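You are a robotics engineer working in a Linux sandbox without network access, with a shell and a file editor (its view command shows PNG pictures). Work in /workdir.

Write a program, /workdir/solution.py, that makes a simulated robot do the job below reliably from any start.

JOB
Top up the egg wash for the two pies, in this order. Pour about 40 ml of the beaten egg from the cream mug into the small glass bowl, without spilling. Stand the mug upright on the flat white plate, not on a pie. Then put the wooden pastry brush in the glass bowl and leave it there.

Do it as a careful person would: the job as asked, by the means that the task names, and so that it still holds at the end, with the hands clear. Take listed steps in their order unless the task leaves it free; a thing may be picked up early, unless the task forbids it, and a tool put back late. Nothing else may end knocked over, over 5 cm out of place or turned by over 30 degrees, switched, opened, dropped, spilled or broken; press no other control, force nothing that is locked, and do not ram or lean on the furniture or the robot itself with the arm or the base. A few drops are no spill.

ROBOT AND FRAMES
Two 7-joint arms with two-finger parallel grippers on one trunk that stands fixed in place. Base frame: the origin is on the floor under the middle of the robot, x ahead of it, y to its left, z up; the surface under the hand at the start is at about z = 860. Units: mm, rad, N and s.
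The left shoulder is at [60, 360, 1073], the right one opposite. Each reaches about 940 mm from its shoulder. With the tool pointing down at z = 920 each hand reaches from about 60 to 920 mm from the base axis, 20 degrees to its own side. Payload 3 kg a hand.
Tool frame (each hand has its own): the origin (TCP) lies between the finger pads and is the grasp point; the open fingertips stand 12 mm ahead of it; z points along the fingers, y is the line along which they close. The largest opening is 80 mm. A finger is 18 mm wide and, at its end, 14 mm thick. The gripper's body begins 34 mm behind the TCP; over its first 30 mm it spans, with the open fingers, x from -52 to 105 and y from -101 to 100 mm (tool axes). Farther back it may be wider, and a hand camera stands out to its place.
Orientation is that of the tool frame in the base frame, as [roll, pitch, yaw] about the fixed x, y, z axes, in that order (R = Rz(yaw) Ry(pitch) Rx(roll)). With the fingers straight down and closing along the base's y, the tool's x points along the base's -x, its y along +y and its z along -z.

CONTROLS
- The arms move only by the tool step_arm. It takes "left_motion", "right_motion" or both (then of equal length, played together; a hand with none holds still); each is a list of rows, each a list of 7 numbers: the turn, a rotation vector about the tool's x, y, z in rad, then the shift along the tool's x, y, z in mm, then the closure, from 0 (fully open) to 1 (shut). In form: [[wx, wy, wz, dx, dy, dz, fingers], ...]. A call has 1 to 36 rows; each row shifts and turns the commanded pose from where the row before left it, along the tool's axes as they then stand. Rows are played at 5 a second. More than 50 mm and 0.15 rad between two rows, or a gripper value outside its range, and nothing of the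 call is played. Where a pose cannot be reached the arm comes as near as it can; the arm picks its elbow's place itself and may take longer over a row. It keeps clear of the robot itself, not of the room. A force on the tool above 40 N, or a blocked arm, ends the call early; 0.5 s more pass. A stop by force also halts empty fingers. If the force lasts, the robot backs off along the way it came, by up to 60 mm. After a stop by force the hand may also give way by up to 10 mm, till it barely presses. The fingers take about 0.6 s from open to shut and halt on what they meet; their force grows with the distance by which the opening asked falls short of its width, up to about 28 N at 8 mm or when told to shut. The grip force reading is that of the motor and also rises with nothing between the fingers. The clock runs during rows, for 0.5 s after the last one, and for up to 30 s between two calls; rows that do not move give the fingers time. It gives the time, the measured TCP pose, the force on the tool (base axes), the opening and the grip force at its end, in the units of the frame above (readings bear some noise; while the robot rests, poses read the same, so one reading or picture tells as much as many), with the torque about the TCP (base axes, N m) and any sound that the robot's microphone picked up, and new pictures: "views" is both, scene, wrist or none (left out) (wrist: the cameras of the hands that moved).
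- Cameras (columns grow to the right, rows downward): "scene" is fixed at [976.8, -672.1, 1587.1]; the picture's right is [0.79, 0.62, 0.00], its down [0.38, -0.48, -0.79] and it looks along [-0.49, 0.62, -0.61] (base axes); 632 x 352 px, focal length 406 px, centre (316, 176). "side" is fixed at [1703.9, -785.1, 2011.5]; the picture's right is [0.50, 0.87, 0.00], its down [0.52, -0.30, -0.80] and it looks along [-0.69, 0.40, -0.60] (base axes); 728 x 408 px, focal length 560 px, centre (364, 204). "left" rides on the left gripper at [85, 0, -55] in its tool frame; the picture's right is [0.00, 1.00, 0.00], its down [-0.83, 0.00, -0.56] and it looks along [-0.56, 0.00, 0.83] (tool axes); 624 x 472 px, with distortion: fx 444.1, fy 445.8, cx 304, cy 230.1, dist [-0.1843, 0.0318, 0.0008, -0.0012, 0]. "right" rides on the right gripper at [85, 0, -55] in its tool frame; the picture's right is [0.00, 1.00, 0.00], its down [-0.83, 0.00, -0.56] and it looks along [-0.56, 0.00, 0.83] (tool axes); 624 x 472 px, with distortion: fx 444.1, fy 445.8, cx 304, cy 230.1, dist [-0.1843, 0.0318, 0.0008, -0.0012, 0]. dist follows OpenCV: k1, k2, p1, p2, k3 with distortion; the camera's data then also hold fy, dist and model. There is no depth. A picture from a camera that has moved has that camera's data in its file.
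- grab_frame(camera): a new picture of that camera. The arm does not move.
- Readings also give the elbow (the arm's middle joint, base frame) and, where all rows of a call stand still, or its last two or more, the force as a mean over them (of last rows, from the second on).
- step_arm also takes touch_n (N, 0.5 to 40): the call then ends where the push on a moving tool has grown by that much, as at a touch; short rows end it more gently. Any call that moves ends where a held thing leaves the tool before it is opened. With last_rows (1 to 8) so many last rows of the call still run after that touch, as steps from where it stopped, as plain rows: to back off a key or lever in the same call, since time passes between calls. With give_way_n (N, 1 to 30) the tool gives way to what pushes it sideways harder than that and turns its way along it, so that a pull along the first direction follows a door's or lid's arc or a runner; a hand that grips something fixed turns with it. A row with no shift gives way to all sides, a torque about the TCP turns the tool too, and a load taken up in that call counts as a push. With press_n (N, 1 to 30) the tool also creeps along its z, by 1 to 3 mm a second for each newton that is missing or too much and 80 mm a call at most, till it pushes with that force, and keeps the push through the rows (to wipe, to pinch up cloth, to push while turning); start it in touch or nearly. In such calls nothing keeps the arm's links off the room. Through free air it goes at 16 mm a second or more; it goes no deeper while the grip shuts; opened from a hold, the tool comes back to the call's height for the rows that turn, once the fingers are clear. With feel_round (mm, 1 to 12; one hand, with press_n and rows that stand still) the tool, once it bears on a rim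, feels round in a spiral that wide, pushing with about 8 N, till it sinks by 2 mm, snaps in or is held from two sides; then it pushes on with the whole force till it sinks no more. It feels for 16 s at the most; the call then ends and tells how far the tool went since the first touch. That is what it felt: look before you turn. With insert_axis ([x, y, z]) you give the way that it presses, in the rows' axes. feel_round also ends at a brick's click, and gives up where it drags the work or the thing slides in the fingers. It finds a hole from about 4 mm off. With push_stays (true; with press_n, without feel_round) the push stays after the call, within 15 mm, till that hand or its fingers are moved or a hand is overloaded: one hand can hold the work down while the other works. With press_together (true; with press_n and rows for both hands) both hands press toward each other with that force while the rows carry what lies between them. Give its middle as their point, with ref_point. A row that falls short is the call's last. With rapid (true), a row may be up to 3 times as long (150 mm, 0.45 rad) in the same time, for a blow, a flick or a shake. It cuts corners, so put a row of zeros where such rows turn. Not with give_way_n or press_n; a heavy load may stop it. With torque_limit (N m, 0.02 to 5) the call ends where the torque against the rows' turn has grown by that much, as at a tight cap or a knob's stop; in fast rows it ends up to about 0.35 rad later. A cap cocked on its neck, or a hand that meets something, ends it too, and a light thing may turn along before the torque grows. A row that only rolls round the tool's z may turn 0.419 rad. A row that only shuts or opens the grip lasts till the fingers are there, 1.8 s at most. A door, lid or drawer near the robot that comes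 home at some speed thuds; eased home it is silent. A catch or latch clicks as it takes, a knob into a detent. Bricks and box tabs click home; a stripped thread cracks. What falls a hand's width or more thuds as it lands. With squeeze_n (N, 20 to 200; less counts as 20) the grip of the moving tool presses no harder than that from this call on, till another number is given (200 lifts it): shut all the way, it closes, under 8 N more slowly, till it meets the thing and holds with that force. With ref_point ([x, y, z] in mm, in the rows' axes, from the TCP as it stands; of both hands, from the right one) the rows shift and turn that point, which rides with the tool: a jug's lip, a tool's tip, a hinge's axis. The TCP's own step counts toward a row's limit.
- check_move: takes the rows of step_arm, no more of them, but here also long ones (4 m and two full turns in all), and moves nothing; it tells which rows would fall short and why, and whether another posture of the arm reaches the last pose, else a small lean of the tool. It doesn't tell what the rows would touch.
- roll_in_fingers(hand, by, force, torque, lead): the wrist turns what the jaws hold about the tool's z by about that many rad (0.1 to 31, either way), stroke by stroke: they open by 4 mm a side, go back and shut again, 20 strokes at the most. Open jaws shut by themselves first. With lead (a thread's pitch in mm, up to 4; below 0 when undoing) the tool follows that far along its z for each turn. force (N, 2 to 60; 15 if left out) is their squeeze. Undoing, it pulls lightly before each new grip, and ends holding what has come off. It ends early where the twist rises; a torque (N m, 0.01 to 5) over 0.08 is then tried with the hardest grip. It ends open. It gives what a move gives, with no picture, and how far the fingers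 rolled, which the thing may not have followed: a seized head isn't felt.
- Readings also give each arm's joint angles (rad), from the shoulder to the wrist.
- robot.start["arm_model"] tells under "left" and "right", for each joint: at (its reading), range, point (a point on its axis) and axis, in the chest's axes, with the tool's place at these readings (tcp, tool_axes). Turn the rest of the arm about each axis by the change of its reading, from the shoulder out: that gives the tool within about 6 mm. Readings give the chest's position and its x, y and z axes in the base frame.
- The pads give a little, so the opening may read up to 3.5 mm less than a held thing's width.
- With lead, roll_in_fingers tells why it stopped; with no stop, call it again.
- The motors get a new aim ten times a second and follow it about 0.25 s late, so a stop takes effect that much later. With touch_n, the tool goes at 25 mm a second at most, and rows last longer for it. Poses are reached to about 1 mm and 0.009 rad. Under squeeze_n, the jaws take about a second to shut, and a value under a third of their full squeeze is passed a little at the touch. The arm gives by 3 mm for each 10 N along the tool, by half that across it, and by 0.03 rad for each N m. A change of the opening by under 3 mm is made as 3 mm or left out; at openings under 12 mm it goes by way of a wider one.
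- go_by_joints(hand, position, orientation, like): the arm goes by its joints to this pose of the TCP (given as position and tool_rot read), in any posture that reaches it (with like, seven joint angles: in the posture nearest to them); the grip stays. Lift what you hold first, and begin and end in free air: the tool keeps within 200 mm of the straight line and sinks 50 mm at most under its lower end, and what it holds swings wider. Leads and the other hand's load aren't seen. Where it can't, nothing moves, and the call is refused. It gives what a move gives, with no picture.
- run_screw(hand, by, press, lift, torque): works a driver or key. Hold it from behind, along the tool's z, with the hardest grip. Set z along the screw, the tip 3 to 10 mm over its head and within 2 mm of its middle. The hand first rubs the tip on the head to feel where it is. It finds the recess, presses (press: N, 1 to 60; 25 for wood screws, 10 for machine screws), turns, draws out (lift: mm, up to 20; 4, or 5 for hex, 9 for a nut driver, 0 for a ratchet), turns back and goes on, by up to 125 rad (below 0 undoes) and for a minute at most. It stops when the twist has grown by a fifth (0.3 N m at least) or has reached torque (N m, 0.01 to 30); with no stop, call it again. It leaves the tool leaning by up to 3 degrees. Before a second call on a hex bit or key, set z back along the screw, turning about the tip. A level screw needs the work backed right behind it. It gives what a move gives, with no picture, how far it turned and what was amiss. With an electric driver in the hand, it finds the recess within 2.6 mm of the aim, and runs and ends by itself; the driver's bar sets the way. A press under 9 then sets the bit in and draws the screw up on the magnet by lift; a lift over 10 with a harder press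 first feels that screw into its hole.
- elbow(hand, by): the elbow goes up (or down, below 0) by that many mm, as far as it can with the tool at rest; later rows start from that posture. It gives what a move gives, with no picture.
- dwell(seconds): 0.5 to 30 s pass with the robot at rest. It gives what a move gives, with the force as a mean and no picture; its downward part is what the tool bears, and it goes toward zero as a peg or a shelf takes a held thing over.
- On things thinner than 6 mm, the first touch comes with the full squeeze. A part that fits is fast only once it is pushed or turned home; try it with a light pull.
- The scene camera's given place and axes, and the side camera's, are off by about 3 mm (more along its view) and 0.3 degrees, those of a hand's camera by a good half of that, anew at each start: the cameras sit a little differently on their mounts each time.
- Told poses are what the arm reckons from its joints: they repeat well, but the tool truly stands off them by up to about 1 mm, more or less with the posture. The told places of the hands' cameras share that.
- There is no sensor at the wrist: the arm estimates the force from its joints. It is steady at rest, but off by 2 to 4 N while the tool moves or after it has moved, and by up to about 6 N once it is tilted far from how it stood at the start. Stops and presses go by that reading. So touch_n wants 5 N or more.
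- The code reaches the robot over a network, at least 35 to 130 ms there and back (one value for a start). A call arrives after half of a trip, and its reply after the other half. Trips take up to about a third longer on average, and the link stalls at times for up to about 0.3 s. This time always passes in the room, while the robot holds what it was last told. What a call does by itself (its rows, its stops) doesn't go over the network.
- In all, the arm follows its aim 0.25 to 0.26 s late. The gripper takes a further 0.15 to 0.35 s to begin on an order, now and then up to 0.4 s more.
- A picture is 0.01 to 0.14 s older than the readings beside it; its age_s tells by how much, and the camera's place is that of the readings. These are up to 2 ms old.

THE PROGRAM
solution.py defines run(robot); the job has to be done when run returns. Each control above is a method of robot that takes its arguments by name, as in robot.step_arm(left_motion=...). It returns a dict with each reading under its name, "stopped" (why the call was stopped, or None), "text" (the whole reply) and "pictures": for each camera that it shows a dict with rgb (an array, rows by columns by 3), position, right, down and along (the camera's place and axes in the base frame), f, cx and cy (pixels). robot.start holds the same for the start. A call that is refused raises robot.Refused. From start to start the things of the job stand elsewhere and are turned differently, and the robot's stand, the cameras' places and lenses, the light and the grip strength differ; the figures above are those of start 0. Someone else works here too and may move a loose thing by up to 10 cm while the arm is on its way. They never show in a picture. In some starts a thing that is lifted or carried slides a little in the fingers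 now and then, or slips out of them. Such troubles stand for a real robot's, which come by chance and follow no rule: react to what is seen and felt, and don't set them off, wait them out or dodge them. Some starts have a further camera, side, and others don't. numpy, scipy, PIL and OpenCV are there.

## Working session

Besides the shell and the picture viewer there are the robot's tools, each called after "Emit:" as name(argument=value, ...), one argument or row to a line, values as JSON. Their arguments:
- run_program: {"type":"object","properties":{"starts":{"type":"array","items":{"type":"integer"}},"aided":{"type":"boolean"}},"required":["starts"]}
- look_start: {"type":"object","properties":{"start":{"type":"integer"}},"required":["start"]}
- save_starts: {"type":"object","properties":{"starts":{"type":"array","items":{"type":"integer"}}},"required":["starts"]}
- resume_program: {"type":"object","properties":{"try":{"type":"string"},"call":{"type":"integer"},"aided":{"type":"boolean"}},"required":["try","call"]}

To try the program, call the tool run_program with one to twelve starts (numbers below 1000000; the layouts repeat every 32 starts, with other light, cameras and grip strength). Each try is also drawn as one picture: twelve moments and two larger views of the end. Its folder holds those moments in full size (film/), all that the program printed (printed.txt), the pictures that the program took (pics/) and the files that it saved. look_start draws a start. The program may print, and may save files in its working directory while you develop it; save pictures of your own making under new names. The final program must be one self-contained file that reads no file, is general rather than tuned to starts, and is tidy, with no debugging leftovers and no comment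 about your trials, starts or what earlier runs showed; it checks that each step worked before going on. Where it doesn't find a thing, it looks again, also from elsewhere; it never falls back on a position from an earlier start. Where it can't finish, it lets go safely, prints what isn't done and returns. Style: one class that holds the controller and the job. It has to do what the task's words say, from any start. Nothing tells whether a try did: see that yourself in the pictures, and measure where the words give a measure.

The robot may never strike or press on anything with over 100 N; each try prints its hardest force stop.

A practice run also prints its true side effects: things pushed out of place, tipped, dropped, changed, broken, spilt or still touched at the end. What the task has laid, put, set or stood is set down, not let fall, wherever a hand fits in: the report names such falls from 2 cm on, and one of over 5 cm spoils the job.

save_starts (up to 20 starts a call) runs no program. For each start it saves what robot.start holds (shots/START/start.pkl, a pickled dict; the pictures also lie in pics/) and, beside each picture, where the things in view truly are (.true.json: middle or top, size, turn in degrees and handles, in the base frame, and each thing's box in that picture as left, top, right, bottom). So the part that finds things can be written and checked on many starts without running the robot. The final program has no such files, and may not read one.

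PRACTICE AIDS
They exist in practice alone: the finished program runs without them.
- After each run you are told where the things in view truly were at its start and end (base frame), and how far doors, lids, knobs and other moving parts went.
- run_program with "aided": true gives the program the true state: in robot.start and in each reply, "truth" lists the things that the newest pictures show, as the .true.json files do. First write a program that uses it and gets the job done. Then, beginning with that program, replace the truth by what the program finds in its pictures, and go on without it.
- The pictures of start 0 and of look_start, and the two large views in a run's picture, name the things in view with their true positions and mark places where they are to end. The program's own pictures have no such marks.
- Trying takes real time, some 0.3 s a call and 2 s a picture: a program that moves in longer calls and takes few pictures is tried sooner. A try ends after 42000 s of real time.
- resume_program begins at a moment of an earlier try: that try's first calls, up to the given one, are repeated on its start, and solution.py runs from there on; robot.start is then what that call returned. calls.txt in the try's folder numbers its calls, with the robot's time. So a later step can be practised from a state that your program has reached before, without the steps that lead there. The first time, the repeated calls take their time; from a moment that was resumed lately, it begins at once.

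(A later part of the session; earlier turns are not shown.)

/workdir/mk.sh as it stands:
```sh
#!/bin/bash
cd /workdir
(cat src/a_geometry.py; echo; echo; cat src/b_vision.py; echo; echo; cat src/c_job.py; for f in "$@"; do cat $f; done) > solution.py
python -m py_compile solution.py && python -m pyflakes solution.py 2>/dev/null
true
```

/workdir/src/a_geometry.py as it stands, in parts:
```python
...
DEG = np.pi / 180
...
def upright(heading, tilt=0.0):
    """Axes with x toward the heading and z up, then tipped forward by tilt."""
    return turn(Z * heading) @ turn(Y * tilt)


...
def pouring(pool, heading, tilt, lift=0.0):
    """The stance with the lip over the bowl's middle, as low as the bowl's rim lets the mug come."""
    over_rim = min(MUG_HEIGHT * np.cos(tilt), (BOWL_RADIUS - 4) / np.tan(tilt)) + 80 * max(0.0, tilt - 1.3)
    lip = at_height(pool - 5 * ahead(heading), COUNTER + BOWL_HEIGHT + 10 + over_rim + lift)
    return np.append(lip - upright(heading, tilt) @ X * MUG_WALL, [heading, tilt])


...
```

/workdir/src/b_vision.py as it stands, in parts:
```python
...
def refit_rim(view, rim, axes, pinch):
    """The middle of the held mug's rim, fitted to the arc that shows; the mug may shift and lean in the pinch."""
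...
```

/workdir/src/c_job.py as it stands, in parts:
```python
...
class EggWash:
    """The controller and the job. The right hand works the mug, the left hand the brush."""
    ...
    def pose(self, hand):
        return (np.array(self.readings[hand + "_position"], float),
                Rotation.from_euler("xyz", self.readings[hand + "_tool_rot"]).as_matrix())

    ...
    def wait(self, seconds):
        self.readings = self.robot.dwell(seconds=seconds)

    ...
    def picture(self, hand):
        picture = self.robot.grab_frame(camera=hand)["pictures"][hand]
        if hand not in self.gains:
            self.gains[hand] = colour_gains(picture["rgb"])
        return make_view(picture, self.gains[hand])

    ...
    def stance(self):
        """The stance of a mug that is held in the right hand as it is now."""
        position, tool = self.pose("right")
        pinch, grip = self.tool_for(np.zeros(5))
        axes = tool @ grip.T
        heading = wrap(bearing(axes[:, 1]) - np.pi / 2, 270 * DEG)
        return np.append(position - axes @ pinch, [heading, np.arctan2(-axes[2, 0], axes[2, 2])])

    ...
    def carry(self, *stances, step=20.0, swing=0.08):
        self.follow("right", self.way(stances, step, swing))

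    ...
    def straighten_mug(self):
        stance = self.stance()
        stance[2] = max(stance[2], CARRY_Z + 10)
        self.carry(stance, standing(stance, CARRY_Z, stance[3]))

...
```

View /workdir/v/a.png

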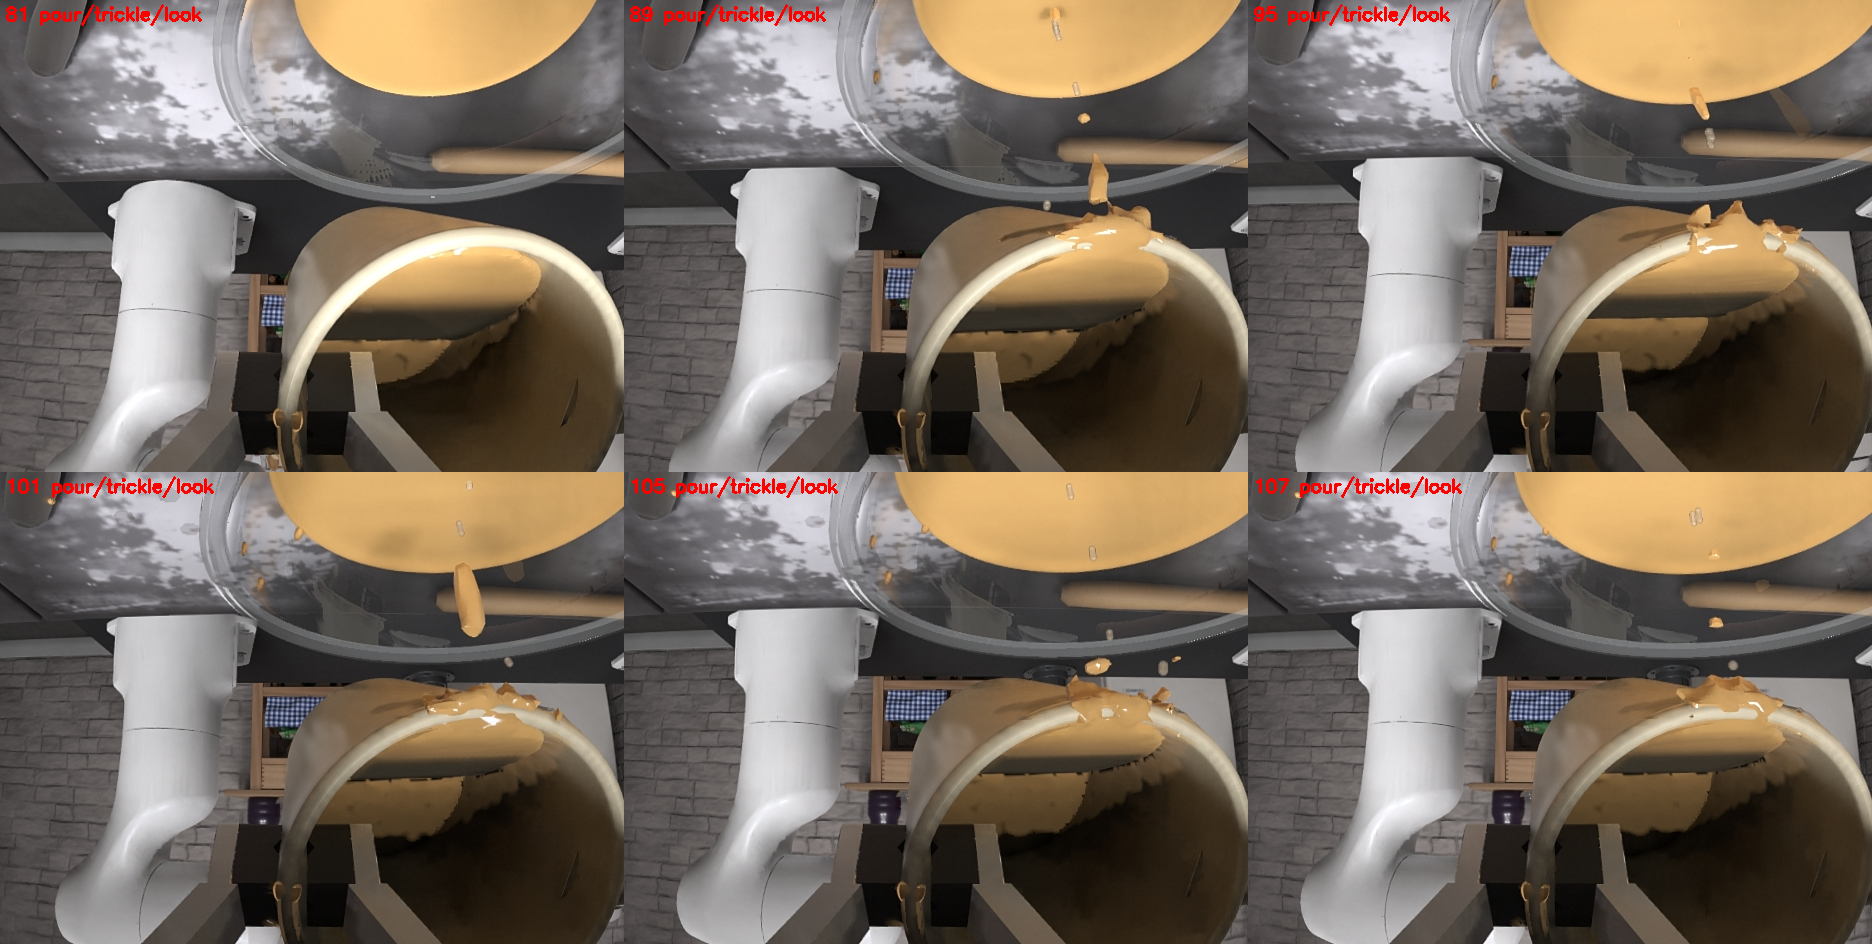

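```bash
cd /workdir; cat e7.py; ls runs | tail -40; for s in 23 24 25 26 27 29; do echo == $s; grep -E "pool|top level" runs/015_start$s/notes.txt; grep amount runs/015_start$s/notes.txt | tail -1; done; for s in 13 14 15 17 18 19 20 21 22; do echo == $s; grep -E "pool|top level" runs/014_start$s/notes.txt; grep amount runs/014_start$s/notes.txt | tail -1; done
```

```text
Z=np.array([0,0,1.])
def mugframe(psi,tilt=0):
    return rot(Z*psi)@rot([0,tilt,0])
def run(robot):
    try: run2(robot)
    finally: CC.save()
def run2(robot):
    global CC
    CC=c=Ctl(robot); T=c.truth
    def rimof():
        a=np.radians(T['mug']['yaw']); rim=np.array(T['mug']['centre'])-14.5*np.array([np.cos(a),np.sin(a),0]); rim[2]=955; return rim
    bowl=np.array(T['glass bowl']['centre'])
    th=np.radians(35); side=1; psi=np.radians(240)
    z=np.array([np.sin(th),0,-np.cos(th)]); y=np.array([0,-1.,0]); G=np.array([np.cross(y,z),y,z]).T; g=np.array([0,side*38.5,-12])
    def tool(rim,psi,tilt=0):
        M=mugframe(psi,tilt); return rim+M@g,M@G
    pp=np.radians(360); f=np.array([np.cos(pp),np.sin(pp),0])
    def pour(t):
        lip=bowl-f*5; lip[2]=915+10+up+min(95*np.cos(t),53/np.tan(max(t,.01)))+max(0,t-1.3)*80
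        return tool(lip-mugframe(pp,t)@[40,0,0],pp,t)
    def measure(k):
        c.move('left',[350,480,1200],DOWN)
        rim=rimof()
        for j,(d,t) in enumerate([(170,0),(170,0.27),(170,-0.27)]):
            c.move('right',*c.view_pose(rim,d,t,0.4)); c.grab('right',f'mug {k} {j}')
    measure(0); up=0
    for k,tt in enumerate((73,115)):
        if k==1: bowl=np.array([590.,-135,887]); up=25
        rim=rimof()
        c.move('right',*tool(rim+Z*70,psi),grip=0.62)
        c.move('right',*tool(rim,psi),touch_n=8)
        r=c.take(robot.step_arm(right_motion=[[0,0,0,0,0,0,1]]*3)); c.grip['right']=1
        c.move('right',*tool(rim+Z*80,psi),mm=10)
        c.move('right',*pour(0),mm=20,rad=0.08)
        c.play('right',[pour(np.radians(x)) for x in np.linspace(0,15,5)[1:]]); c.take(robot.dwell(seconds=1)); c.grab('right',f'pre15 {k}')
        t0=[62,68][k]
        c.play('right',[pour(np.radians(x)) for x in np.linspace(15,t0,20)[1:]]); c.grab('right',f'pre {k}')
        c.play('right',[pour(np.radians(x)) for x in np.linspace(t0,tt,30)[1:]])
        for w in (6,):
            c.take(robot.dwell(seconds=w)); c.grab('right',f'pour {k} {w}')
        print(tt,c.truth['mug'],c.last['right_tool_rot'])
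        if k==1: c.take(robot.dwell(seconds=10)); c.grab('right','end'); return
        c.play('right',[pour(np.radians(x)) for x in np.linspace(tt,15,20)[1:]]); c.take(robot.dwell(seconds=1)); c.grab('right',f'post15 {k}')
        c.move('right',*pour(0),mm=20,rad=0.08)
        c.move('right',*tool(rim+Z*80,psi),mm=20,rad=0.08)
        c.move('right',*tool(rim-Z*5,psi),touch_n=5)
        r=c.take(robot.step_arm(right_motion=[[0,0,0,0,0,0,.62]]*3)); c.grip['right']=.62
        c.move('right',*tool(rim+Z*70,psi)); c.grab('right','released')
        measure(k+1)
    c.save()
004_start2
005_start2
006_start2
007_start0
007_start1
007_start10
007_start11
007_start12
007_start3
007_start4
007_start5
007_start6
007_start7
007_start8
007_start9
008_start2
009_start2
010_start2
011_start2
012_start18
013_start2
013_start3
014_start13
014_start14
014_start15
014_start16
014_start17
014_start18
014_start19
014_start20
014_start21
014_start22
015_start16
015_start23
015_start24
015_start25
015_start26
015_start27
015_start28
015_start29
== 23
28 pool [419.8 116.  880. ] 0.0 1.5199999999999818 79.08120056654917
73 pool [419.9 116.1 887.4] 38.82363599999858 1.5199999999999818 79.08120056654917
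94 top level [421.6 116.5 888. ] 42.774089999998516
68   t 60.0 tilt 76.4 real 76.4 amount 37.1
== 24
28 pool [420.1 114.7 880.6] 0.0 0.6999999999999318 93.05923662763138
73 pool [420.3 114.9 888.2] 40.9626899999982 0.6999999999999318 93.05923662763138
94 top level [422.5 117.2 888. ] 40.05603599999831
68   t 60.7 tilt 74.1 real 74.2 amount 38.6
== 25
27 pool [422.   66.5 880.3] 0.0 0.6599999999999682 81.27036510030645
74 pool [422.1  66.3 888.4] 43.58958599999833 0.6599999999999682 81.27036510030645
95 top level [421.1  65.8 889. ] 47.57790599999764
69   t 60.5 tilt 76.8 real 77.0 amount 38.3
== 26
28 pool [419.4  67.2 880.7] 0.0 0.5799999999999272 80.40989435506222
71 pool [419.5  67.2 887.7] 37.33489799999884 0.5799999999999272 80.40989435506222
92 top level [421.3  66.6 887.6] 36.82724999999859
66   t 65.2 tilt 75.8 real 75.8 amount 37.7
== 27
28 pool [422.2  66.4 880.7] 0.0 0.3000000000000682 98.901572288111
71 pool [422.1  66.5 888.3] 41.6434099999983 0.3000000000000682 98.901572288111
92 top level [421.3  66.4 888.1] 40.21101199999815
66   t 63.8 tilt 72.3 real 72.0 amount 37.2
== 29
28 pool [419.3 167.8 880.3] 0.0 0.2599999999999909 107.1338406363181
69 pool [419.3 167.7 887.3] 36.42404999999845 0.2599999999999909 107.1338406363181
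90 top level [422.  164.4 887.1] 35.30637599999808
64   t 57.1 tilt 70.8 real 70.9 amount 37.7
== 13
29 pool [471.6 113.5 879.7] 0.0 0.8400000000000318 95.50515553536488
67 pool [471.5 113.7 886.7] 35.92173599999821 0.8400000000000318 95.50515553536488
85 pool [471.4 113.7 886.9] 36.77560999999811 0.8400000000000318 95.50515553536488
105 top level [470.3 115.3 886.8] 36.40896799999845
80   t 71.9 tilt 72.7 real 72.9 amount 37.1
== 14
29 pool [472.7 117.9 880.3] 0.0 0.6999999999999318 88.01736482805113
71 pool [473.  117.8 888.1] 41.67181199999863 0.6999999999999318 88.01736482805113
91 top level [470.6 116.9 887.9] 40.38181199999836
66   t 54.5 tilt 76.0 real 75.9 amount 37.7
== 15
29 pool [421.3 118.5 879.3] 0.0 1.1599999999999682 82.60130614651383
69 pool [421.6 118.4 886.7] 37.399123999998565 1.1599999999999682 82.60130614651383
89 top level [421.3 114.8 886.7] 37.641811999999035
64   t 49.3 tilt 76.1 real 76.3 amount 37.1
== 17
29 pool [369.7 116.1 880.2] 0.0 0.5199999999999818 106.18268729523695
69 pool [369.9 116.2 887.1] 35.80040199999886 0.5199999999999818 106.18268729523695
87 pool [370.1 116.1 887.2] 36.420751999999 0.5199999999999818 106.18268729523695
107 top level [368.  118.4 887.1] 36.04819399999863
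82   t 64.3 tilt 72.4 real 72.4 amount 38.1
== 18
29 pool [471.6 118.1 880.4] 0.0 1.0600000000000591 106.73748474831324
69 pool [471.9 117.8 887.7] 38.48113999999794 1.0600000000000591 106.73748474831324
99 top level [470.8 117.6 888.4] 43.3919559999985
64   t 50.8 tilt 72.8 real 72.3 amount 36.2
== 19
29 pool [421.1 117.1 881.4] 0.0 -0.36000000000001364 91.79769068719636
65 pool [421.1 117.4 888.8] 41.730959999998106 -0.36000000000001364 91.79769068719636
85 top level [420.6 115.2 888.9] 41.99870399999785
60   t 49.8 tilt 73.1 real 73.0 amount 37.3
== 20
30 pool [472.6 168.1 880.5] 0.0 -0.01999999999998181 87.54550856023242
68 pool [472.8 167.7 887.7] 38.333455999998264 -0.01999999999998181 87.54550856023242
95 top level [473.8 166.7 887.6] 37.82580799999874
63   t 52.0 tilt 74.7 real 75.0 amount 36.4
== 21
29 pool [469.4 118.8 879.9] 0.0 0.8799999999999955 112.92722787162403
65 pool [469.7 118.6 887.2] 37.577433999998334 0.8799999999999955 112.92722787162403
88 top level [471.2 115.6 887.2] 38.07487399999857
60   t 52.3 tilt 69.6 real 69.7 amount 36.7
== 22
29 pool [423.9 115.5 879.7] 0.0 1.259999999999991 95.5840952997071
71 pool [424.1 115.6 887.5] 40.81725599999786 1.259999999999991 95.5840952997071
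91 top level [420.9 114.7 888.1] 44.51956999999804
66   t 57.5 tilt 73.9 real 73.7 amount 36.2
```

```bash
cd /workdir; cat > spill.py <<'E'


def note(*a): pass
def run(robot):
    job = EggWash(robot); job.wait(0.5)
    job.closure["right"] = 1.0; job.held = "mug"; job.gains["right"] = np.ones(3)
    view = job.picture("right"); sc = {}
    for side in (1, -1):
        job.side = side; s = job.stance()
        sc[side] = refit_rim(view, s[:3], upright(*s[3:]), job.pose("right")[0]) is not None
    job.side = 1 if sc[1] else -1
    print(sc)
    job.straighten_mug()
    spot = np.array([590., -135, 887]); h = 360 * DEG
    job.carry(pouring(spot, h, 15 * DEG, 40))
    job.carry(*[pouring(spot, h, t * DEG, 25) for t in np.linspace(15, 62, 8)[1:]])
    job.carry(*[pouring(spot, h, t * DEG, 25) for t in np.linspace(62, 115, 30)[1:]])
    job.wait(16)
E
./mk.sh spill.py
```

```text
(no output)
```

Emit:
resume_program(
  try="015_start25",
  call=27,
  aided=true,
)

```text
start 25: the program crashed; ended at 53 s after 6 calls; force stops 0; side effects: mug tipped; spilled 89 ml or g; mug is still touched; something was spilt; picture: runs/016_start25/film.png
truly, at the start (base frame, mm): mug middle [322.0, -216.0, 907.0], turned 13.0 degrees; glass bowl middle [421.0, 67.0, 887.0], turned 90.0 degrees; side plate middle [763.0, -136.0, 870.0], turned 164.0 degrees; pastry brush middle [321.0, -49.0, 869.0], turned -87.0 degrees; rolling pin middle [609.0, 180.0, 881.0], turned -15.0 degrees; meat pie middle [497.0, -342.0, 881.0], turned 90.0 degrees; flour bag middle [577.0, -571.0, 946.0], turned 134.0 degrees; fork middle [441.0, 159.0, 866.0], turned -38.0 degrees; meat pie middle [498.0, -122.0, 881.0], turned 90.0 degrees; frying pan middle [671.0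, 495.0, 903.0], turned 70.0 degrees
truly, at the end (base frame, mm): mug middle [549.0, -120.0, 1019.0], turned 90.0 degrees; glass bowl middle [421.0, 67.0, 887.0], turned 90.0 degrees; side plate middle [763.0, -136.0, 870.0], turned 164.0 degrees; pastry brush middle [321.0, -49.0, 869.0], turned -87.0 degrees; meat pie middle [498.0, -122.0, 881.0], turned 90.0 degrees; meat pie middle [497.0, -342.0, 881.0], turned 90.0 degrees; rolling pin middle [609.0, 180.0, 881.0], turned -15.0 degrees; fork middle [441.0, 159.0, 866.0], turned -38.0 degrees; flour bag middle [577.0, -571.0, 946.0], turned 134.0 degrees; frying pan middle [671.0, 495.0, 903.0], turned 70.0 degrees
{1: False, -1: True}
Traceback (most recent call last):
  File "solution.py", line 930, in run
    job.carry(*[pouring(spot, h, t * DEG, 25) for t in np.linspace(62, 115, 30)[1:]])
    ~~~~~~~~~^^^^^^^^^^^^^^^^^^^^^^^^^^^^^^^^^^^^^^^^^^^^^^^^^^^^^^^^^^^^^^^^^^^^^^^^
  File "solution.py", line 650, in carry
    self.follow("right", self.way(stances, step, swing))
    ~~~~~~~~~~~^^^^^^^^^^^^^^^^^^^^^^^^^^^^^^^^^^^^^^^^^
  File "solution.py", line 518, in follow
    raise RuntimeError(f"the {hand} arm fell short of {q.round()}")
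RuntimeError: the right arm fell short of [ 591. -174. 1007.]
```

Emit:
resume_program(
  try="015_start25",
  call=74,
  aided=true,
)

```text
start 25: the program crashed; ended at 83 s after 6 calls; force stops 0; side effects: mug tipped; spilled 44 ml or g; mug is still touched; something was spilt; picture: runs/017_start25/film.png
truly, at the start (base frame, mm): mug middle [322.0, -216.0, 907.0], turned 13.0 degrees; glass bowl middle [421.0, 67.0, 887.0], turned 90.0 degrees; side plate middle [763.0, -136.0, 870.0], turned 164.0 degrees; pastry brush middle [321.0, -49.0, 869.0], turned -87.0 degrees; rolling pin middle [609.0, 180.0, 881.0], turned -15.0 degrees; meat pie middle [497.0, -342.0, 881.0], turned 90.0 degrees; flour bag middle [577.0, -571.0, 946.0], turned 134.0 degrees; fork middle [441.0, 159.0, 866.0], turned -38.0 degrees; meat pie middle [498.0, -122.0, 881.0], turned 90.0 degrees; frying pan middle [671.0, 495.0, 903.0], turned 70.0 degrees
truly, at the end (base frame, mm): mug middle [549.0, -120.0, 1019.0], turned 89.0 degrees; glass bowl middle [421.0, 67.0, 887.0], turned 90.0 degrees; side plate middle [763.0, -136.0, 870.0], turned 164.0 degrees; pastry brush middle [321.0, -49.0, 869.0], turned -87.0 degrees; meat pie middle [498.0, -122.0, 881.0], turned 90.0 degrees; meat pie middle [497.0, -342.0, 881.0], turned 90.0 degrees; rolling pin middle [609.0, 180.0, 881.0], turned -15.0 degrees; fork middle [441.0, 159.0, 866.0], turned -38.0 degrees; flour bag middle [577.0, -571.0, 946.0], turned 134.0 degrees; frying pan middle [671.0, 495.0, 903.0], turned 70.0 degrees
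{1: False, -1: True}
Traceback (most recent call last):
  File "solution.py", line 930, in run
    job.carry(*[pouring(spot, h, t * DEG, 25) for t in np.linspace(62, 115, 30)[1:]])
    ~~~~~~~~~^^^^^^^^^^^^^^^^^^^^^^^^^^^^^^^^^^^^^^^^^^^^^^^^^^^^^^^^^^^^^^^^^^^^^^^^
  File "solution.py", line 650, in carry
    self.follow("right", self.way(stances, step, swing))
    ~~~~~~~~~~~^^^^^^^^^^^^^^^^^^^^^^^^^^^^^^^^^^^^^^^^^
  File "solution.py", line 518, in follow
    raise RuntimeError(f"the {hand} arm fell short of {q.round()}")
RuntimeError: the right arm fell short of [ 591. -174. 1007.]
```

```bash
cd /workdir; python - <<'E'
s=open('spill.py').read()
s=s.replace("""    job.carry(*[pouring(spot, h, t * DEG, 25) for t in np.linspace(62, 115, 30)[1:]])
""","""    try:
        job.carry(*[pouring(spot, h, t * DEG, 25) for t in np.linspace(62, 110, 30)[1:]])
    except RuntimeError as e:
        print(e)
    print(job.stance()[4] / DEG)
""")
open('spill.py','w').write(s)
E
./mk.sh spill.py; tail -22 solution.py
```

```text
def note(*a): pass
def run(robot):
    job = EggWash(robot); job.wait(0.5)
    job.closure["right"] = 1.0; job.held = "mug"; job.gains["right"] = np.ones(3)
    view = job.picture("right"); sc = {}
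    for side in (1, -1):
        job.side = side; s = job.stance()
        sc[side] = refit_rim(view, s[:3], upright(*s[3:]), job.pose("right")[0]) is not None
    job.side = 1 if sc[1] else -1
    print(sc)
    job.straighten_mug()
    spot = np.array([590., -135, 887]); h = 360 * DEG
    job.carry(pouring(spot, h, 15 * DEG, 40))
    job.carry(*[pouring(spot, h, t * DEG, 25) for t in np.linspace(15, 62, 8)[1:]])
    try:
        job.carry(*[pouring(spot, h, t * DEG, 25) for t in np.linspace(62, 110, 30)[1:]])
    except RuntimeError as e:
        print(e)
    print(job.stance()[4] / DEG)
    job.wait(16)
```

Emit:
resume_program(
  try="015_start29",
  call=28,
  aided=true,
)

```text
start 29: the program ran to its end; ended at 71 s after 7 calls; force stops 0; side effects: mug tipped; spilled 111 ml or g; mug is still touched; something was spilt; picture: runs/018_start29/film.png
truly, at the start (base frame, mm): mug middle [328.0, -181.0, 907.0], turned -128.0 degrees; glass bowl middle [421.0, 167.0, 887.0], turned 90.0 degrees; side plate middle [827.0, -69.0, 870.0], turned 178.0 degrees; pastry brush middle [321.0, 51.0, 869.0], turned -87.0 degrees; rolling pin middle [609.0, 280.0, 881.0], turned -15.0 degrees; meat pie middle [497.0, -242.0, 881.0], turned 90.0 degrees; meat pie middle [498.0, -22.0, 881.0], turned 90.0 degrees; fork middle [441.0, 259.0, 866.0], turned -38.0 degrees; flour bag middle [577.0, -471.0, 946.0], turned 134.0 degrees; frying pan middle [671.0, 595.0, 903.0], turned 70.0 degrees
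truly, at the end (base frame, mm): mug middle [541.0, -45.0, 1009.0], turned 94.0 degrees; glass bowl middle [421.0, 167.0, 887.0], turned 90.0 degrees; side plate middle [827.0, -69.0, 870.0], turned 178.0 degrees; pastry brush middle [321.0, 51.0, 869.0], turned -87.0 degrees; meat pie middle [498.0, -22.0, 881.0], turned 90.0 degrees; meat pie middle [497.0, -242.0, 881.0], turned 90.0 degrees; flour bag middle [577.0, -471.0, 946.0], turned 134.0 degrees; rolling pin middle [609.0, 280.0, 881.0], turned -15.0 degrees; fork middle [441.0, 259.0, 866.0], turned -38.0 degrees; frying pan middle [671.0, 595.0, 903.0], turned 70.0 degrees
{1: True, -1: True}
the right arm fell short of [ 587.  -96. 1008.]
103.2967767937345
```

Emit:
resume_program(
  try="015_start29",
  call=69,
  aided=true,
)

```text
start 29: the program ran to its end; ended at 96 s after 7 calls; force stops 0; side effects: mug tipped; spilled 73 ml or g; mug is still touched; something was spilt; picture: runs/019_start29/film.png
truly, at the start (base frame, mm): mug middle [328.0, -181.0, 907.0], turned -128.0 degrees; glass bowl middle [421.0, 167.0, 887.0], turned 90.0 degrees; side plate middle [827.0, -69.0, 870.0], turned 178.0 degrees; pastry brush middle [321.0, 51.0, 869.0], turned -87.0 degrees; rolling pin middle [609.0, 280.0, 881.0], turned -15.0 degrees; meat pie middle [497.0, -242.0, 881.0], turned 90.0 degrees; meat pie middle [498.0, -22.0, 881.0], turned 90.0 degrees; fork middle [441.0, 259.0, 866.0], turned -38.0 degrees; flour bag middle [577.0, -471.0, 946.0], turned 134.0 degrees; frying pan middle [671.0, 595.0, 903.0], turned 70.0 degrees
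truly, at the end (base frame, mm): mug middle [549.0, -121.0, 1012.0], turned 95.0 degrees; glass bowl middle [421.0, 167.0, 887.0], turned 90.0 degrees; side plate middle [827.0, -69.0, 870.0], turned 178.0 degrees; pastry brush middle [321.0, 51.0, 869.0], turned -87.0 degrees; meat pie middle [497.0, -242.0, 881.0], turned 90.0 degrees; meat pie middle [498.0, -22.0, 881.0], turned 90.0 degrees; flour bag middle [577.0, -471.0, 946.0], turned 134.0 degrees; pastry trimmings middle [662.0, -556.0, 876.0]; fork middle [441.0, 259.0, 866.0], turned -38.0 degrees; dough ball middle [538.0, -583.0, 884.0]; frying pan middle [671.0, 595.0, 903.0], turned 70.0 degrees
{1: False, -1: True}
108.39613892955184
```

Emit:
resume_program(
  try="015_start23",
  call=28,
  aided=true,
)

```text
start 23: the program ran to its end; ended at 72 s after 7 calls; force stops 0; side effects: mug tipped; spilled 85 ml or g; mug is still touched; something was spilt; picture: runs/020_start23/film.png
truly, at the start (base frame, mm): mug middle [314.0, -180.0, 907.0], turned -82.0 degrees; glass bowl middle [421.0, 117.0, 887.0], turned 90.0 degrees; side plate middle [852.0, -22.0, 870.0], turned 162.0 degrees; pastry brush middle [321.0, 1.0, 869.0], turned -87.0 degrees; rolling pin middle [609.0, 230.0, 881.0], turned -15.0 degrees; fork middle [441.0, 209.0, 866.0], turned -38.0 degrees; meat pie middle [497.0, -292.0, 881.0], turned 90.0 degrees; flour bag middle [577.0, -521.0, 946.0], turned 134.0 degrees; frying pan middle [671.0, 545.0, 903.0], turned 70.0 degrees; meat pie middle [498.0, -72.0, 881.0], turned 90.0 degrees
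truly, at the end (base frame, mm): mug middle [551.0, -121.0, 1022.0], turned 87.0 degrees; glass bowl middle [421.0, 117.0, 887.0], turned 90.0 degrees; side plate middle [852.0, -22.0, 870.0], turned 162.0 degrees; pastry brush middle [321.0, 1.0, 869.0], turned -87.0 degrees; meat pie middle [498.0, -72.0, 881.0], turned 90.0 degrees; meat pie middle [497.0, -292.0, 881.0], turned 90.0 degrees; flour bag middle [577.0, -521.0, 946.0], turned 134.0 degrees; rolling pin middle [609.0, 230.0, 881.0], turned -15.0 degrees; fork middle [441.0, 209.0, 866.0], turned -38.0 degrees; frying pan middle [671.0, 545.0, 903.0], turned 70.0 degrees
{1: False, -1: True}
108.68247215830826
```

Emit:
resume_program(
  try="015_start23",
  call=73,
  aided=true,
)

```text
start 23: the program ran to its end; ended at 99 s after 7 calls; force stops 0; side effects: mug tipped; spilled 45 ml or g; mug is still touched; something was spilt; picture: runs/021_start23/film.png
truly, at the start (base frame, mm): mug middle [314.0, -180.0, 907.0], turned -82.0 degrees; glass bowl middle [421.0, 117.0, 887.0], turned 90.0 degrees; side plate middle [852.0, -22.0, 870.0], turned 162.0 degrees; pastry brush middle [321.0, 1.0, 869.0], turned -87.0 degrees; rolling pin middle [609.0, 230.0, 881.0], turned -15.0 degrees; fork middle [441.0, 209.0, 866.0], turned -38.0 degrees; meat pie middle [497.0, -292.0, 881.0], turned 90.0 degrees; flour bag middle [577.0, -521.0, 946.0], turned 134.0 degrees; frying pan middle [671.0, 545.0, 903.0], turned 70.0 degrees; meat pie middle [498.0, -72.0, 881.0], turned 90.0 degrees
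truly, at the end (base frame, mm): mug middle [550.0, -121.0, 1022.0], turned 88.0 degrees; glass bowl middle [421.0, 117.0, 887.0], turned 90.0 degrees; side plate middle [852.0, -22.0, 870.0], turned 162.0 degrees; pastry brush middle [321.0, 1.0, 869.0], turned -87.0 degrees; meat pie middle [498.0, -72.0, 881.0], turned 90.0 degrees; meat pie middle [497.0, -292.0, 881.0], turned 90.0 degrees; flour bag middle [577.0, -521.0, 946.0], turned 134.0 degrees; rolling pin middle [609.0, 230.0, 881.0], turned -15.0 degrees; fork middle [441.0, 209.0, 866.0], turned -38.0 degrees; frying pan middle [671.0, 545.0, 903.0], turned 70.0 degrees
{1: False, -1: True}
108.68270819448018
```

```bash
cd /workdir; ./mk.sh dbg.py; wc -l solution.py
```

```text
944 solution.py
```

Emit:
run_program(
  starts=[30,31,32,33,36,37,38,39,40,41,42,43],
  aided=true,
)

```text
start 30: the program ran to its end; ended at 144 s after 124 calls; force stops 0; side effects: none; picture: runs/022_start30/film.png
truly, at the start (base frame, mm): mug middle [309.0, -318.0, 907.0], turned -93.0 degrees; glass bowl middle [421.0, 117.0, 887.0], turned 90.0 degrees; side plate middle [792.0, -93.0, 870.0], turned 131.0 degrees; pastry brush middle [321.0, 1.0, 869.0], turned -87.0 degrees; rolling pin middle [609.0, 230.0, 881.0], turned -15.0 degrees; meat pie middle [497.0, -292.0, 881.0], turned 90.0 degrees; fork middle [441.0, 209.0, 866.0], turned -38.0 degrees; flour bag middle [577.0, -521.0, 946.0], turned 134.0 degrees; frying pan middle [671.0, 545.0, 903.0], turned 70.0 degrees; meat pie middle [498.0, -72.0, 881.0], turned 90.0 degrees
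truly, at the end (base frame, mm): mug middle [793.0, -79.0, 914.0], turned 103.0 degrees; glass bowl middle [421.0, 117.0, 887.0], turned 90.0 degrees; side plate middle [792.0, -93.0, 870.0], turned 131.0 degrees; pastry brush middle [420.0, 164.0, 919.0], turned -90.0 degrees; flour bag middle [577.0, -521.0, 946.0], turned 134.0 degrees; meat pie middle [497.0, -292.0, 881.0], turned 90.0 degrees; dough ball middle [538.0, -633.0, 884.0]; frying pan middle [671.0, 545.0, 903.0], turned 70.0 degrees; fork middle [441.0, 209.0, 866.0], turned -38.0 degrees
Poured 46 ml.
All done.

start 31: the program ran to its end; ended at 127 s after 116 calls; force stops 0; side effects: none; picture: runs/022_start31/film.png
truly, at the start (base frame, mm): mug middle [324.0, -215.0, 907.0], turned -118.0 degrees; glass bowl middle [421.0, 117.0, 887.0], turned 90.0 degrees; side plate middle [711.0, 26.0, 870.0], turned 84.0 degrees; pastry brush middle [321.0, 1.0, 869.0], turned -87.0 degrees; fork middle [441.0, 209.0, 866.0], turned -38.0 degrees; rolling pin middle [609.0, 230.0, 881.0], turned -15.0 degrees; meat pie middle [498.0, -72.0, 881.0], turned 90.0 degrees; meat pie middle [497.0, -292.0, 881.0], turned 90.0 degrees; frying pan middle [671.0, 545.0, 903.0], turned 70.0 degrees
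truly, at the end (base frame, mm): mug middle [708.0, 41.0, 914.0], turned 107.0 degrees; glass bowl middle [421.0, 117.0, 887.0], turned 90.0 degrees; side plate middle [711.0, 26.0, 870.0], turned 84.0 degrees; pastry brush middle [421.0, 166.0, 919.0], turned -90.0 degrees; flour bag middle [577.0, -521.0, 946.0], turned 134.0 degrees; meat pie middle [497.0, -292.0, 881.0], turned 90.0 degrees; dough ball middle [538.0, -633.0, 884.0]; frying pan middle [671.0, 545.0, 903.0], turned 70.0 degrees; fork middle [441.0, 209.0, 866.0], turned -38.0 degrees
Poured 40 ml.
All done.

start 32: the program ran to its end; ended at 140 s after 117 calls; force stops 0; side effects: none; picture: runs/022_start32/film.png
truly, at the start (base frame, mm): mug middle [371.0, -252.0, 907.0], turned 63.0 degrees; glass bowl middle [471.0, 117.0, 887.0], turned 90.0 degrees; side plate middle [848.0, 4.0, 870.0], turned -174.0 degrees; pastry brush middle [371.0, 1.0, 869.0], turned -87.0 degrees; meat pie middle [547.0, -292.0, 881.0], turned 90.0 degrees; meat pie middle [548.0, -72.0, 881.0], turned 90.0 degrees; rolling pin middle [659.0, 230.0, 881.0], turned -15.0 degrees; fork middle [491.0, 209.0, 866.0], turned -38.0 degrees; flour bag middle [627.0, -521.0, 946.0], turned 134.0 degrees; frying pan middle [721.0, 545.0, 903.0], turned 70.0 degrees
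truly, at the end (base frame, mm): mug middle [850.0, -7.0, 914.0], turned -68.0 degrees; glass bowl middle [471.0, 117.0, 887.0], turned 90.0 degrees; side plate middle [848.0, 4.0, 870.0], turned -174.0 degrees; pastry brush middle [471.0, 165.0, 919.0], turned -90.0 degrees; flour bag middle [627.0, -521.0, 946.0], turned 134.0 degrees; meat pie middle [547.0, -292.0, 881.0], turned 90.0 degrees; dough ball middle [588.0, -633.0, 884.0]
Poured 38 ml.
All done.

start 33: the program ran to its end; ended at 127 s after 118 calls; force stops 0; side effects: none; picture: runs/022_start33/film.png
truly, at the start (base frame, mm): mug middle [260.0, -199.0, 907.0], turned 87.0 degrees; glass bowl middle [371.0, 167.0, 887.0], turned 90.0 degrees; side plate middle [758.0, -133.0, 870.0], turned -16.0 degrees; pastry brush middle [271.0, 51.0, 869.0], turned -87.0 degrees; rolling pin middle [559.0, 280.0, 881.0], turned -15.0 degrees; meat pie middle [447.0, -242.0, 881.0], turned 90.0 degrees; flour bag middle [527.0, -471.0, 946.0], turned 134.0 degrees; fork middle [391.0, 259.0, 866.0], turned -38.0 degrees; meat pie middle [448.0, -22.0, 881.0], turned 90.0 degrees; frying pan middle [621.0, 595.0, 903.0], turned 70.0 degrees
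truly, at the end (base frame, mm): mug middle [763.0, -147.0, 914.0], turned -73.0 degrees; glass bowl middle [371.0, 167.0, 887.0], turned 90.0 degrees; side plate middle [758.0, -133.0, 870.0], turned -16.0 degrees; pastry brush middle [373.0, 215.0, 919.0], turned -89.0 degrees; flour bag middle [527.0, -471.0, 946.0], turned 134.0 degrees; meat pie middle [447.0, -242.0, 881.0], turned 90.0 degrees; dough ball middle [488.0, -583.0, 884.0]; fork middle [391.0, 259.0, 866.0], turned -38.0 degrees; frying pan middle [621.0, 595.0, 903.0], turned 70.0 degrees; rolling pin middle [559.0, 280.0, 881.0], turned -15.0 degrees; pastry trimmings middle [612.0, -556.0, 876.0]
Poured 37 ml.
All done.

start 36: the program ran to its end; ended at 130 s after 113 calls; force stops 0; side effects: none; picture: runs/022_start36/film.png
truly, at the start (base frame, mm): mug middle [330.0, -238.0, 907.0], turned 156.0 degrees; glass bowl middle [421.0, 117.0, 887.0], turned 90.0 degrees; side plate middle [805.0, -195.0, 870.0], turned 133.0 degrees; pastry brush middle [321.0, 1.0, 869.0], turned -87.0 degrees; rolling pin middle [609.0, 230.0, 881.0], turned -15.0 degrees; meat pie middle [497.0, -292.0, 881.0], turned 90.0 degrees; meat pie middle [498.0, -72.0, 881.0], turned 90.0 degrees; flour bag middle [577.0, -521.0, 946.0], turned 134.0 degrees; fork middle [441.0, 209.0, 866.0], turned -38.0 degrees; frying pan middle [671.0, 545.0, 903.0], turned 70.0 degrees; hob power key middle [814.0, 492.0, 866.0], slid to -0.0 (shut 0.0, open 2.0)
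truly, at the end (base frame, mm): mug middle [814.0, -206.0, 914.0], turned -72.0 degrees; glass bowl middle [421.0, 117.0, 887.0], turned 90.0 degrees; side plate middle [805.0, -195.0, 870.0], turned 133.0 degrees; pastry brush middle [422.0, 165.0, 919.0], turned -90.0 degrees; flour bag middle [577.0, -521.0, 946.0], turned 134.0 degrees; meat pie middle [497.0, -292.0, 881.0], turned 90.0 degrees; dough ball middle [538.0, -633.0, 884.0]; frying pan middle [671.0, 545.0, 903.0], turned 70.0 degrees; fork middle [441.0, 209.0, 866.0], turned -38.0 degrees
truly, parts that move: hob power key slides from 0 (shut) to 2 (open) mm: -0 at the start, -0 to -0 on the way, -0 at the end
Poured 37 ml.
All done.

start 37: the program ran to its end; ended at 203 s after 220 calls; force stops 0; side effects: none; picture: runs/022_start37/film.png
truly, at the start (base frame, mm): mug middle [369.0, -367.0, 907.0], turned 114.0 degrees; glass bowl middle [471.0, 67.0, 887.0], turned 90.0 degrees; side plate middle [858.0, -75.0, 870.0], turned -102.0 degrees; pastry brush middle [371.0, -49.0, 869.0], turned -87.0 degrees; fork middle [491.0, 159.0, 866.0], turned -38.0 degrees; rolling pin middle [659.0, 180.0, 881.0], turned -15.0 degrees; meat pie middle [547.0, -342.0, 881.0], turned 90.0 degrees; meat pie middle [548.0, -122.0, 881.0], turned 90.0 degrees; flour bag middle [627.0, -571.0, 946.0], turned 134.0 degrees
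truly, at the end (base frame, mm): mug middle [369.0, -367.0, 907.0], turned 114.0 degrees; glass bowl middle [471.0, 67.0, 887.0], turned 90.0 degrees; side plate middle [858.0, -75.0, 870.0], turned -102.0 degrees; pastry brush middle [371.0, -49.0, 869.0], turned -87.0 degrees; meat pie middle [547.0, -342.0, 881.0], turned 90.0 degrees; flour bag middle [627.0, -571.0, 946.0], turned 134.0 degrees
Trouble with pouring 40 ml of egg into the bowl: the mug doesn't stay in one place.
Trouble with pouring 40 ml of egg into the bowl: the mug doesn't stay in one place.
Trouble with pouring 40 ml of egg into the bowl: the mug doesn't stay in one place.
Trouble with pouring 40 ml of egg into the bowl: the mug doesn't stay in one place.
Trouble with pouring 40 ml of egg into the bowl: the mug doesn't stay in one place.
Trouble with pouring 40 ml of egg into the bowl: the mug is no longer under the hand.
Not done: pouring 40 ml of egg into the bowl; standing the mug on the plate; putting the brush in the bowl.

start 38: the program ran to its end; ended at 131 s after 121 calls; force stops 0; side effects: none; picture: runs/022_start38/film.png
truly, at the start (base frame, mm): mug middle [376.0, -175.0, 907.0], turned -161.0 degrees; glass bowl middle [471.0, 167.0, 887.0], turned 90.0 degrees; side plate middle [884.0, -57.0, 870.0], turned 37.0 degrees; pastry brush middle [371.0, 51.0, 869.0], turned -87.0 degrees; meat pie middle [547.0, -242.0, 881.0], turned 90.0 degrees; flour bag middle [627.0, -471.0, 946.0], turned 134.0 degrees; fork middle [491.0, 259.0, 866.0], turned -38.0 degrees; rolling pin middle [659.0, 280.0, 881.0], turned -15.0 degrees; meat pie middle [548.0, -22.0, 881.0], turned 90.0 degrees
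truly, at the end (base frame, mm): mug middle [901.0, -66.0, 914.0], turned -47.0 degrees; glass bowl middle [471.0, 167.0, 887.0], turned 90.0 degrees; side plate middle [884.0, -57.0, 870.0], turned 37.0 degrees; pastry brush middle [470.0, 215.0, 919.0], turned -90.0 degrees; flour bag middle [627.0, -471.0, 946.0], turned 134.0 degrees; meat pie middle [547.0, -242.0, 881.0], turned 90.0 degrees; dough ball middle [588.0, -583.0, 884.0]; fork middle [491.0, 259.0, 866.0], turned -38.0 degrees
Poured 38 ml.
All done.

start 39: the program ran to its end; ended at 158 s after 155 calls; force stops 0; side effects: none; picture: runs/022_start39/film.png
truly, at the start (base frame, mm): mug middle [374.0, -242.0, 907.0], turned -132.0 degrees; glass bowl middle [471.0, 67.0, 887.0], turned 90.0 degrees; side plate middle [813.0, -168.0, 870.0], turned 142.0 degrees; pastry brush middle [371.0, -49.0, 869.0], turned -87.0 degrees; meat pie middle [548.0, -122.0, 881.0], turned 90.0 degrees; meat pie middle [547.0, -342.0, 881.0], turned 90.0 degrees; rolling pin middle [659.0, 180.0, 881.0], turned -15.0 degrees; fork middle [491.0, 159.0, 866.0], turned -38.0 degrees
truly, at the end (base frame, mm): mug middle [833.0, -155.0, 914.0], turned 71.0 degrees; glass bowl middle [476.0, 67.0, 887.0], turned 91.0 degrees; side plate middle [813.0, -168.0, 870.0], turned 142.0 degrees; pastry brush middle [477.0, 115.0, 919.0], turned -89.0 degrees; meat pie middle [547.0, -342.0, 881.0], turned 90.0 degrees; flour bag middle [627.0, -571.0, 946.0], turned 134.0 degrees
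Poured 43 ml.
All done.

start 40: the program ran to its end; ended at 132 s after 117 calls; force stops 0; side effects: none; picture: runs/022_start40/film.png
truly, at the start (base frame, mm): mug middle [326.0, -320.0, 907.0], turned -33.0 degrees; glass bowl middle [421.0, 117.0, 887.0], turned 90.0 degrees; side plate middle [823.0, -209.0, 870.0], turned -17.0 degrees; pastry brush middle [321.0, 1.0, 869.0], turned -87.0 degrees; meat pie middle [497.0, -292.0, 881.0], turned 90.0 degrees; rolling pin middle [609.0, 230.0, 881.0], turned -15.0 degrees; fork middle [441.0, 209.0, 866.0], turned -38.0 degrees; flour bag middle [577.0, -521.0, 946.0], turned 134.0 degrees; meat pie middle [498.0, -72.0, 881.0], turned 90.0 degrees; pastry trimmings middle [662.0, -606.0, 876.0]
truly, at the end (base frame, mm): mug middle [823.0, -196.0, 914.0], turned 103.0 degrees; glass bowl middle [421.0, 117.0, 887.0], turned 90.0 degrees; side plate middle [823.0, -209.0, 870.0], turned -17.0 degrees; pastry brush middle [423.0, 164.0, 919.0], turned -90.0 degrees; flour bag middle [577.0, -521.0, 946.0], turned 134.0 degrees; meat pie middle [497.0, -292.0, 881.0], turned 90.0 degrees; dough ball middle [538.0, -633.0, 884.0]; frying pan middle [671.0, 545.0, 903.0], turned 70.0 degrees; fork middle [441.0, 209.0, 866.0], turned -38.0 degrees
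truly, parts that move: top baking unit drawer slides from 0 (shut) to 453 (open) mm: 0 at the start, 0 to 0 on the way, 0 at the end; second baking unit drawer slides from 0 (shut) to 453 (open) mm: 0 at the start, 0 to 0 on the way, 0 at the end
Poured 39 ml.
All done.

start 41: the program ran to its end; ended at 129 s after 114 calls; force stops 0; side effects: none; picture: runs/022_start41/film.png
truly, at the start (base frame, mm): mug middle [379.0, -300.0, 907.0], turned -126.0 degrees; glass bowl middle [471.0, 117.0, 887.0], turned 90.0 degrees; side plate middle [808.0, -71.0, 870.0], turned -106.0 degrees; pastry brush middle [371.0, 1.0, 869.0], turned -87.0 degrees; meat pie middle [547.0, -292.0, 881.0], turned 90.0 degrees; meat pie middle [548.0, -72.0, 881.0], turned 90.0 degrees; rolling pin middle [659.0, 230.0, 881.0], turned -15.0 degrees; fork middle [491.0, 209.0, 866.0], turned -38.0 degrees; flour bag middle [627.0, -521.0, 946.0], turned 134.0 degrees; frying pan middle [721.0, 545.0, 903.0], turned 70.0 degrees
truly, at the end (base frame, mm): mug middle [816.0, -55.0, 914.0], turned 80.0 degrees; glass bowl middle [471.0, 117.0, 887.0], turned 90.0 degrees; side plate middle [808.0, -71.0, 870.0], turned -106.0 degrees; pastry brush middle [473.0, 164.0, 919.0], turned -91.0 degrees; flour bag middle [627.0, -521.0, 946.0], turned 134.0 degrees; meat pie middle [547.0, -292.0, 881.0], turned 90.0 degrees; dough ball middle [588.0, -633.0, 884.0]
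Poured 37 ml.
All done.

start 42: the program ran to its end; ended at 127 s after 113 calls; force stops 0; side effects: none; picture: runs/022_start42/film.png
truly, at the start (base frame, mm): mug middle [326.0, -170.0, 907.0], turned 151.0 degrees; glass bowl middle [421.0, 117.0, 887.0], turned 90.0 degrees; side plate middle [794.0, -24.0, 870.0], turned -93.0 degrees; pastry brush middle [321.0, 1.0, 869.0], turned -87.0 degrees; meat pie middle [497.0, -292.0, 881.0], turned 90.0 degrees; rolling pin middle [609.0, 230.0, 881.0], turned -15.0 degrees; fork middle [441.0, 209.0, 866.0], turned -38.0 degrees; flour bag middle [577.0, -521.0, 946.0], turned 134.0 degrees; meat pie middle [498.0, -72.0, 881.0], turned 90.0 degrees
truly, at the end (base frame, mm): mug middle [804.0, -33.0, 914.0], turned -59.0 degrees; glass bowl middle [421.0, 117.0, 887.0], turned 90.0 degrees; side plate middle [794.0, -24.0, 870.0], turned -93.0 degrees; pastry brush middle [422.0, 165.0, 919.0], turned -90.0 degrees; flour bag middle [577.0, -521.0, 946.0], turned 134.0 degrees; meat pie middle [497.0, -292.0, 881.0], turned 90.0 degrees; dough ball middle [538.0, -633.0, 884.0]; frying pan middle [671.0, 545.0, 903.0], turned 70.0 degrees; fork middle [441.0, 209.0, 866.0], turned -38.0 degrees
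Poured 36 ml.
All done.

start 43: the program ran to its end; ended at 132 s after 121 calls; force stops 0; side effects: none; picture: runs/022_start43/film.png
truly, at the start (base frame, mm): mug middle [379.0, -294.0, 907.0], turned -37.0 degrees; glass bowl middle [471.0, 117.0, 887.0], turned 90.0 degrees; side plate middle [792.0, -177.0, 870.0], turned -89.0 degrees; pastry brush middle [371.0, 1.0, 869.0], turned -87.0 degrees; fork middle [491.0, 209.0, 866.0], turned -38.0 degrees; meat pie middle [547.0, -292.0, 881.0], turned 90.0 degrees; rolling pin middle [659.0, 230.0, 881.0], turned -15.0 degrees; meat pie middle [548.0, -72.0, 881.0], turned 90.0 degrees; flour bag middle [627.0, -521.0, 946.0], turned 134.0 degrees
truly, at the end (base frame, mm): mug middle [795.0, -163.0, 914.0], turned 96.0 degrees; glass bowl middle [471.0, 117.0, 887.0], turned 90.0 degrees; side plate middle [792.0, -177.0, 870.0], turned -89.0 degrees; pastry brush middle [472.0, 165.0, 919.0], turned -91.0 degrees; flour bag middle [627.0, -521.0, 946.0], turned 134.0 degrees; meat pie middle [547.0, -292.0, 881.0], turned 90.0 degrees; dough ball middle [588.0, -633.0, 884.0]
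Poured 38 ml.
All done.
```

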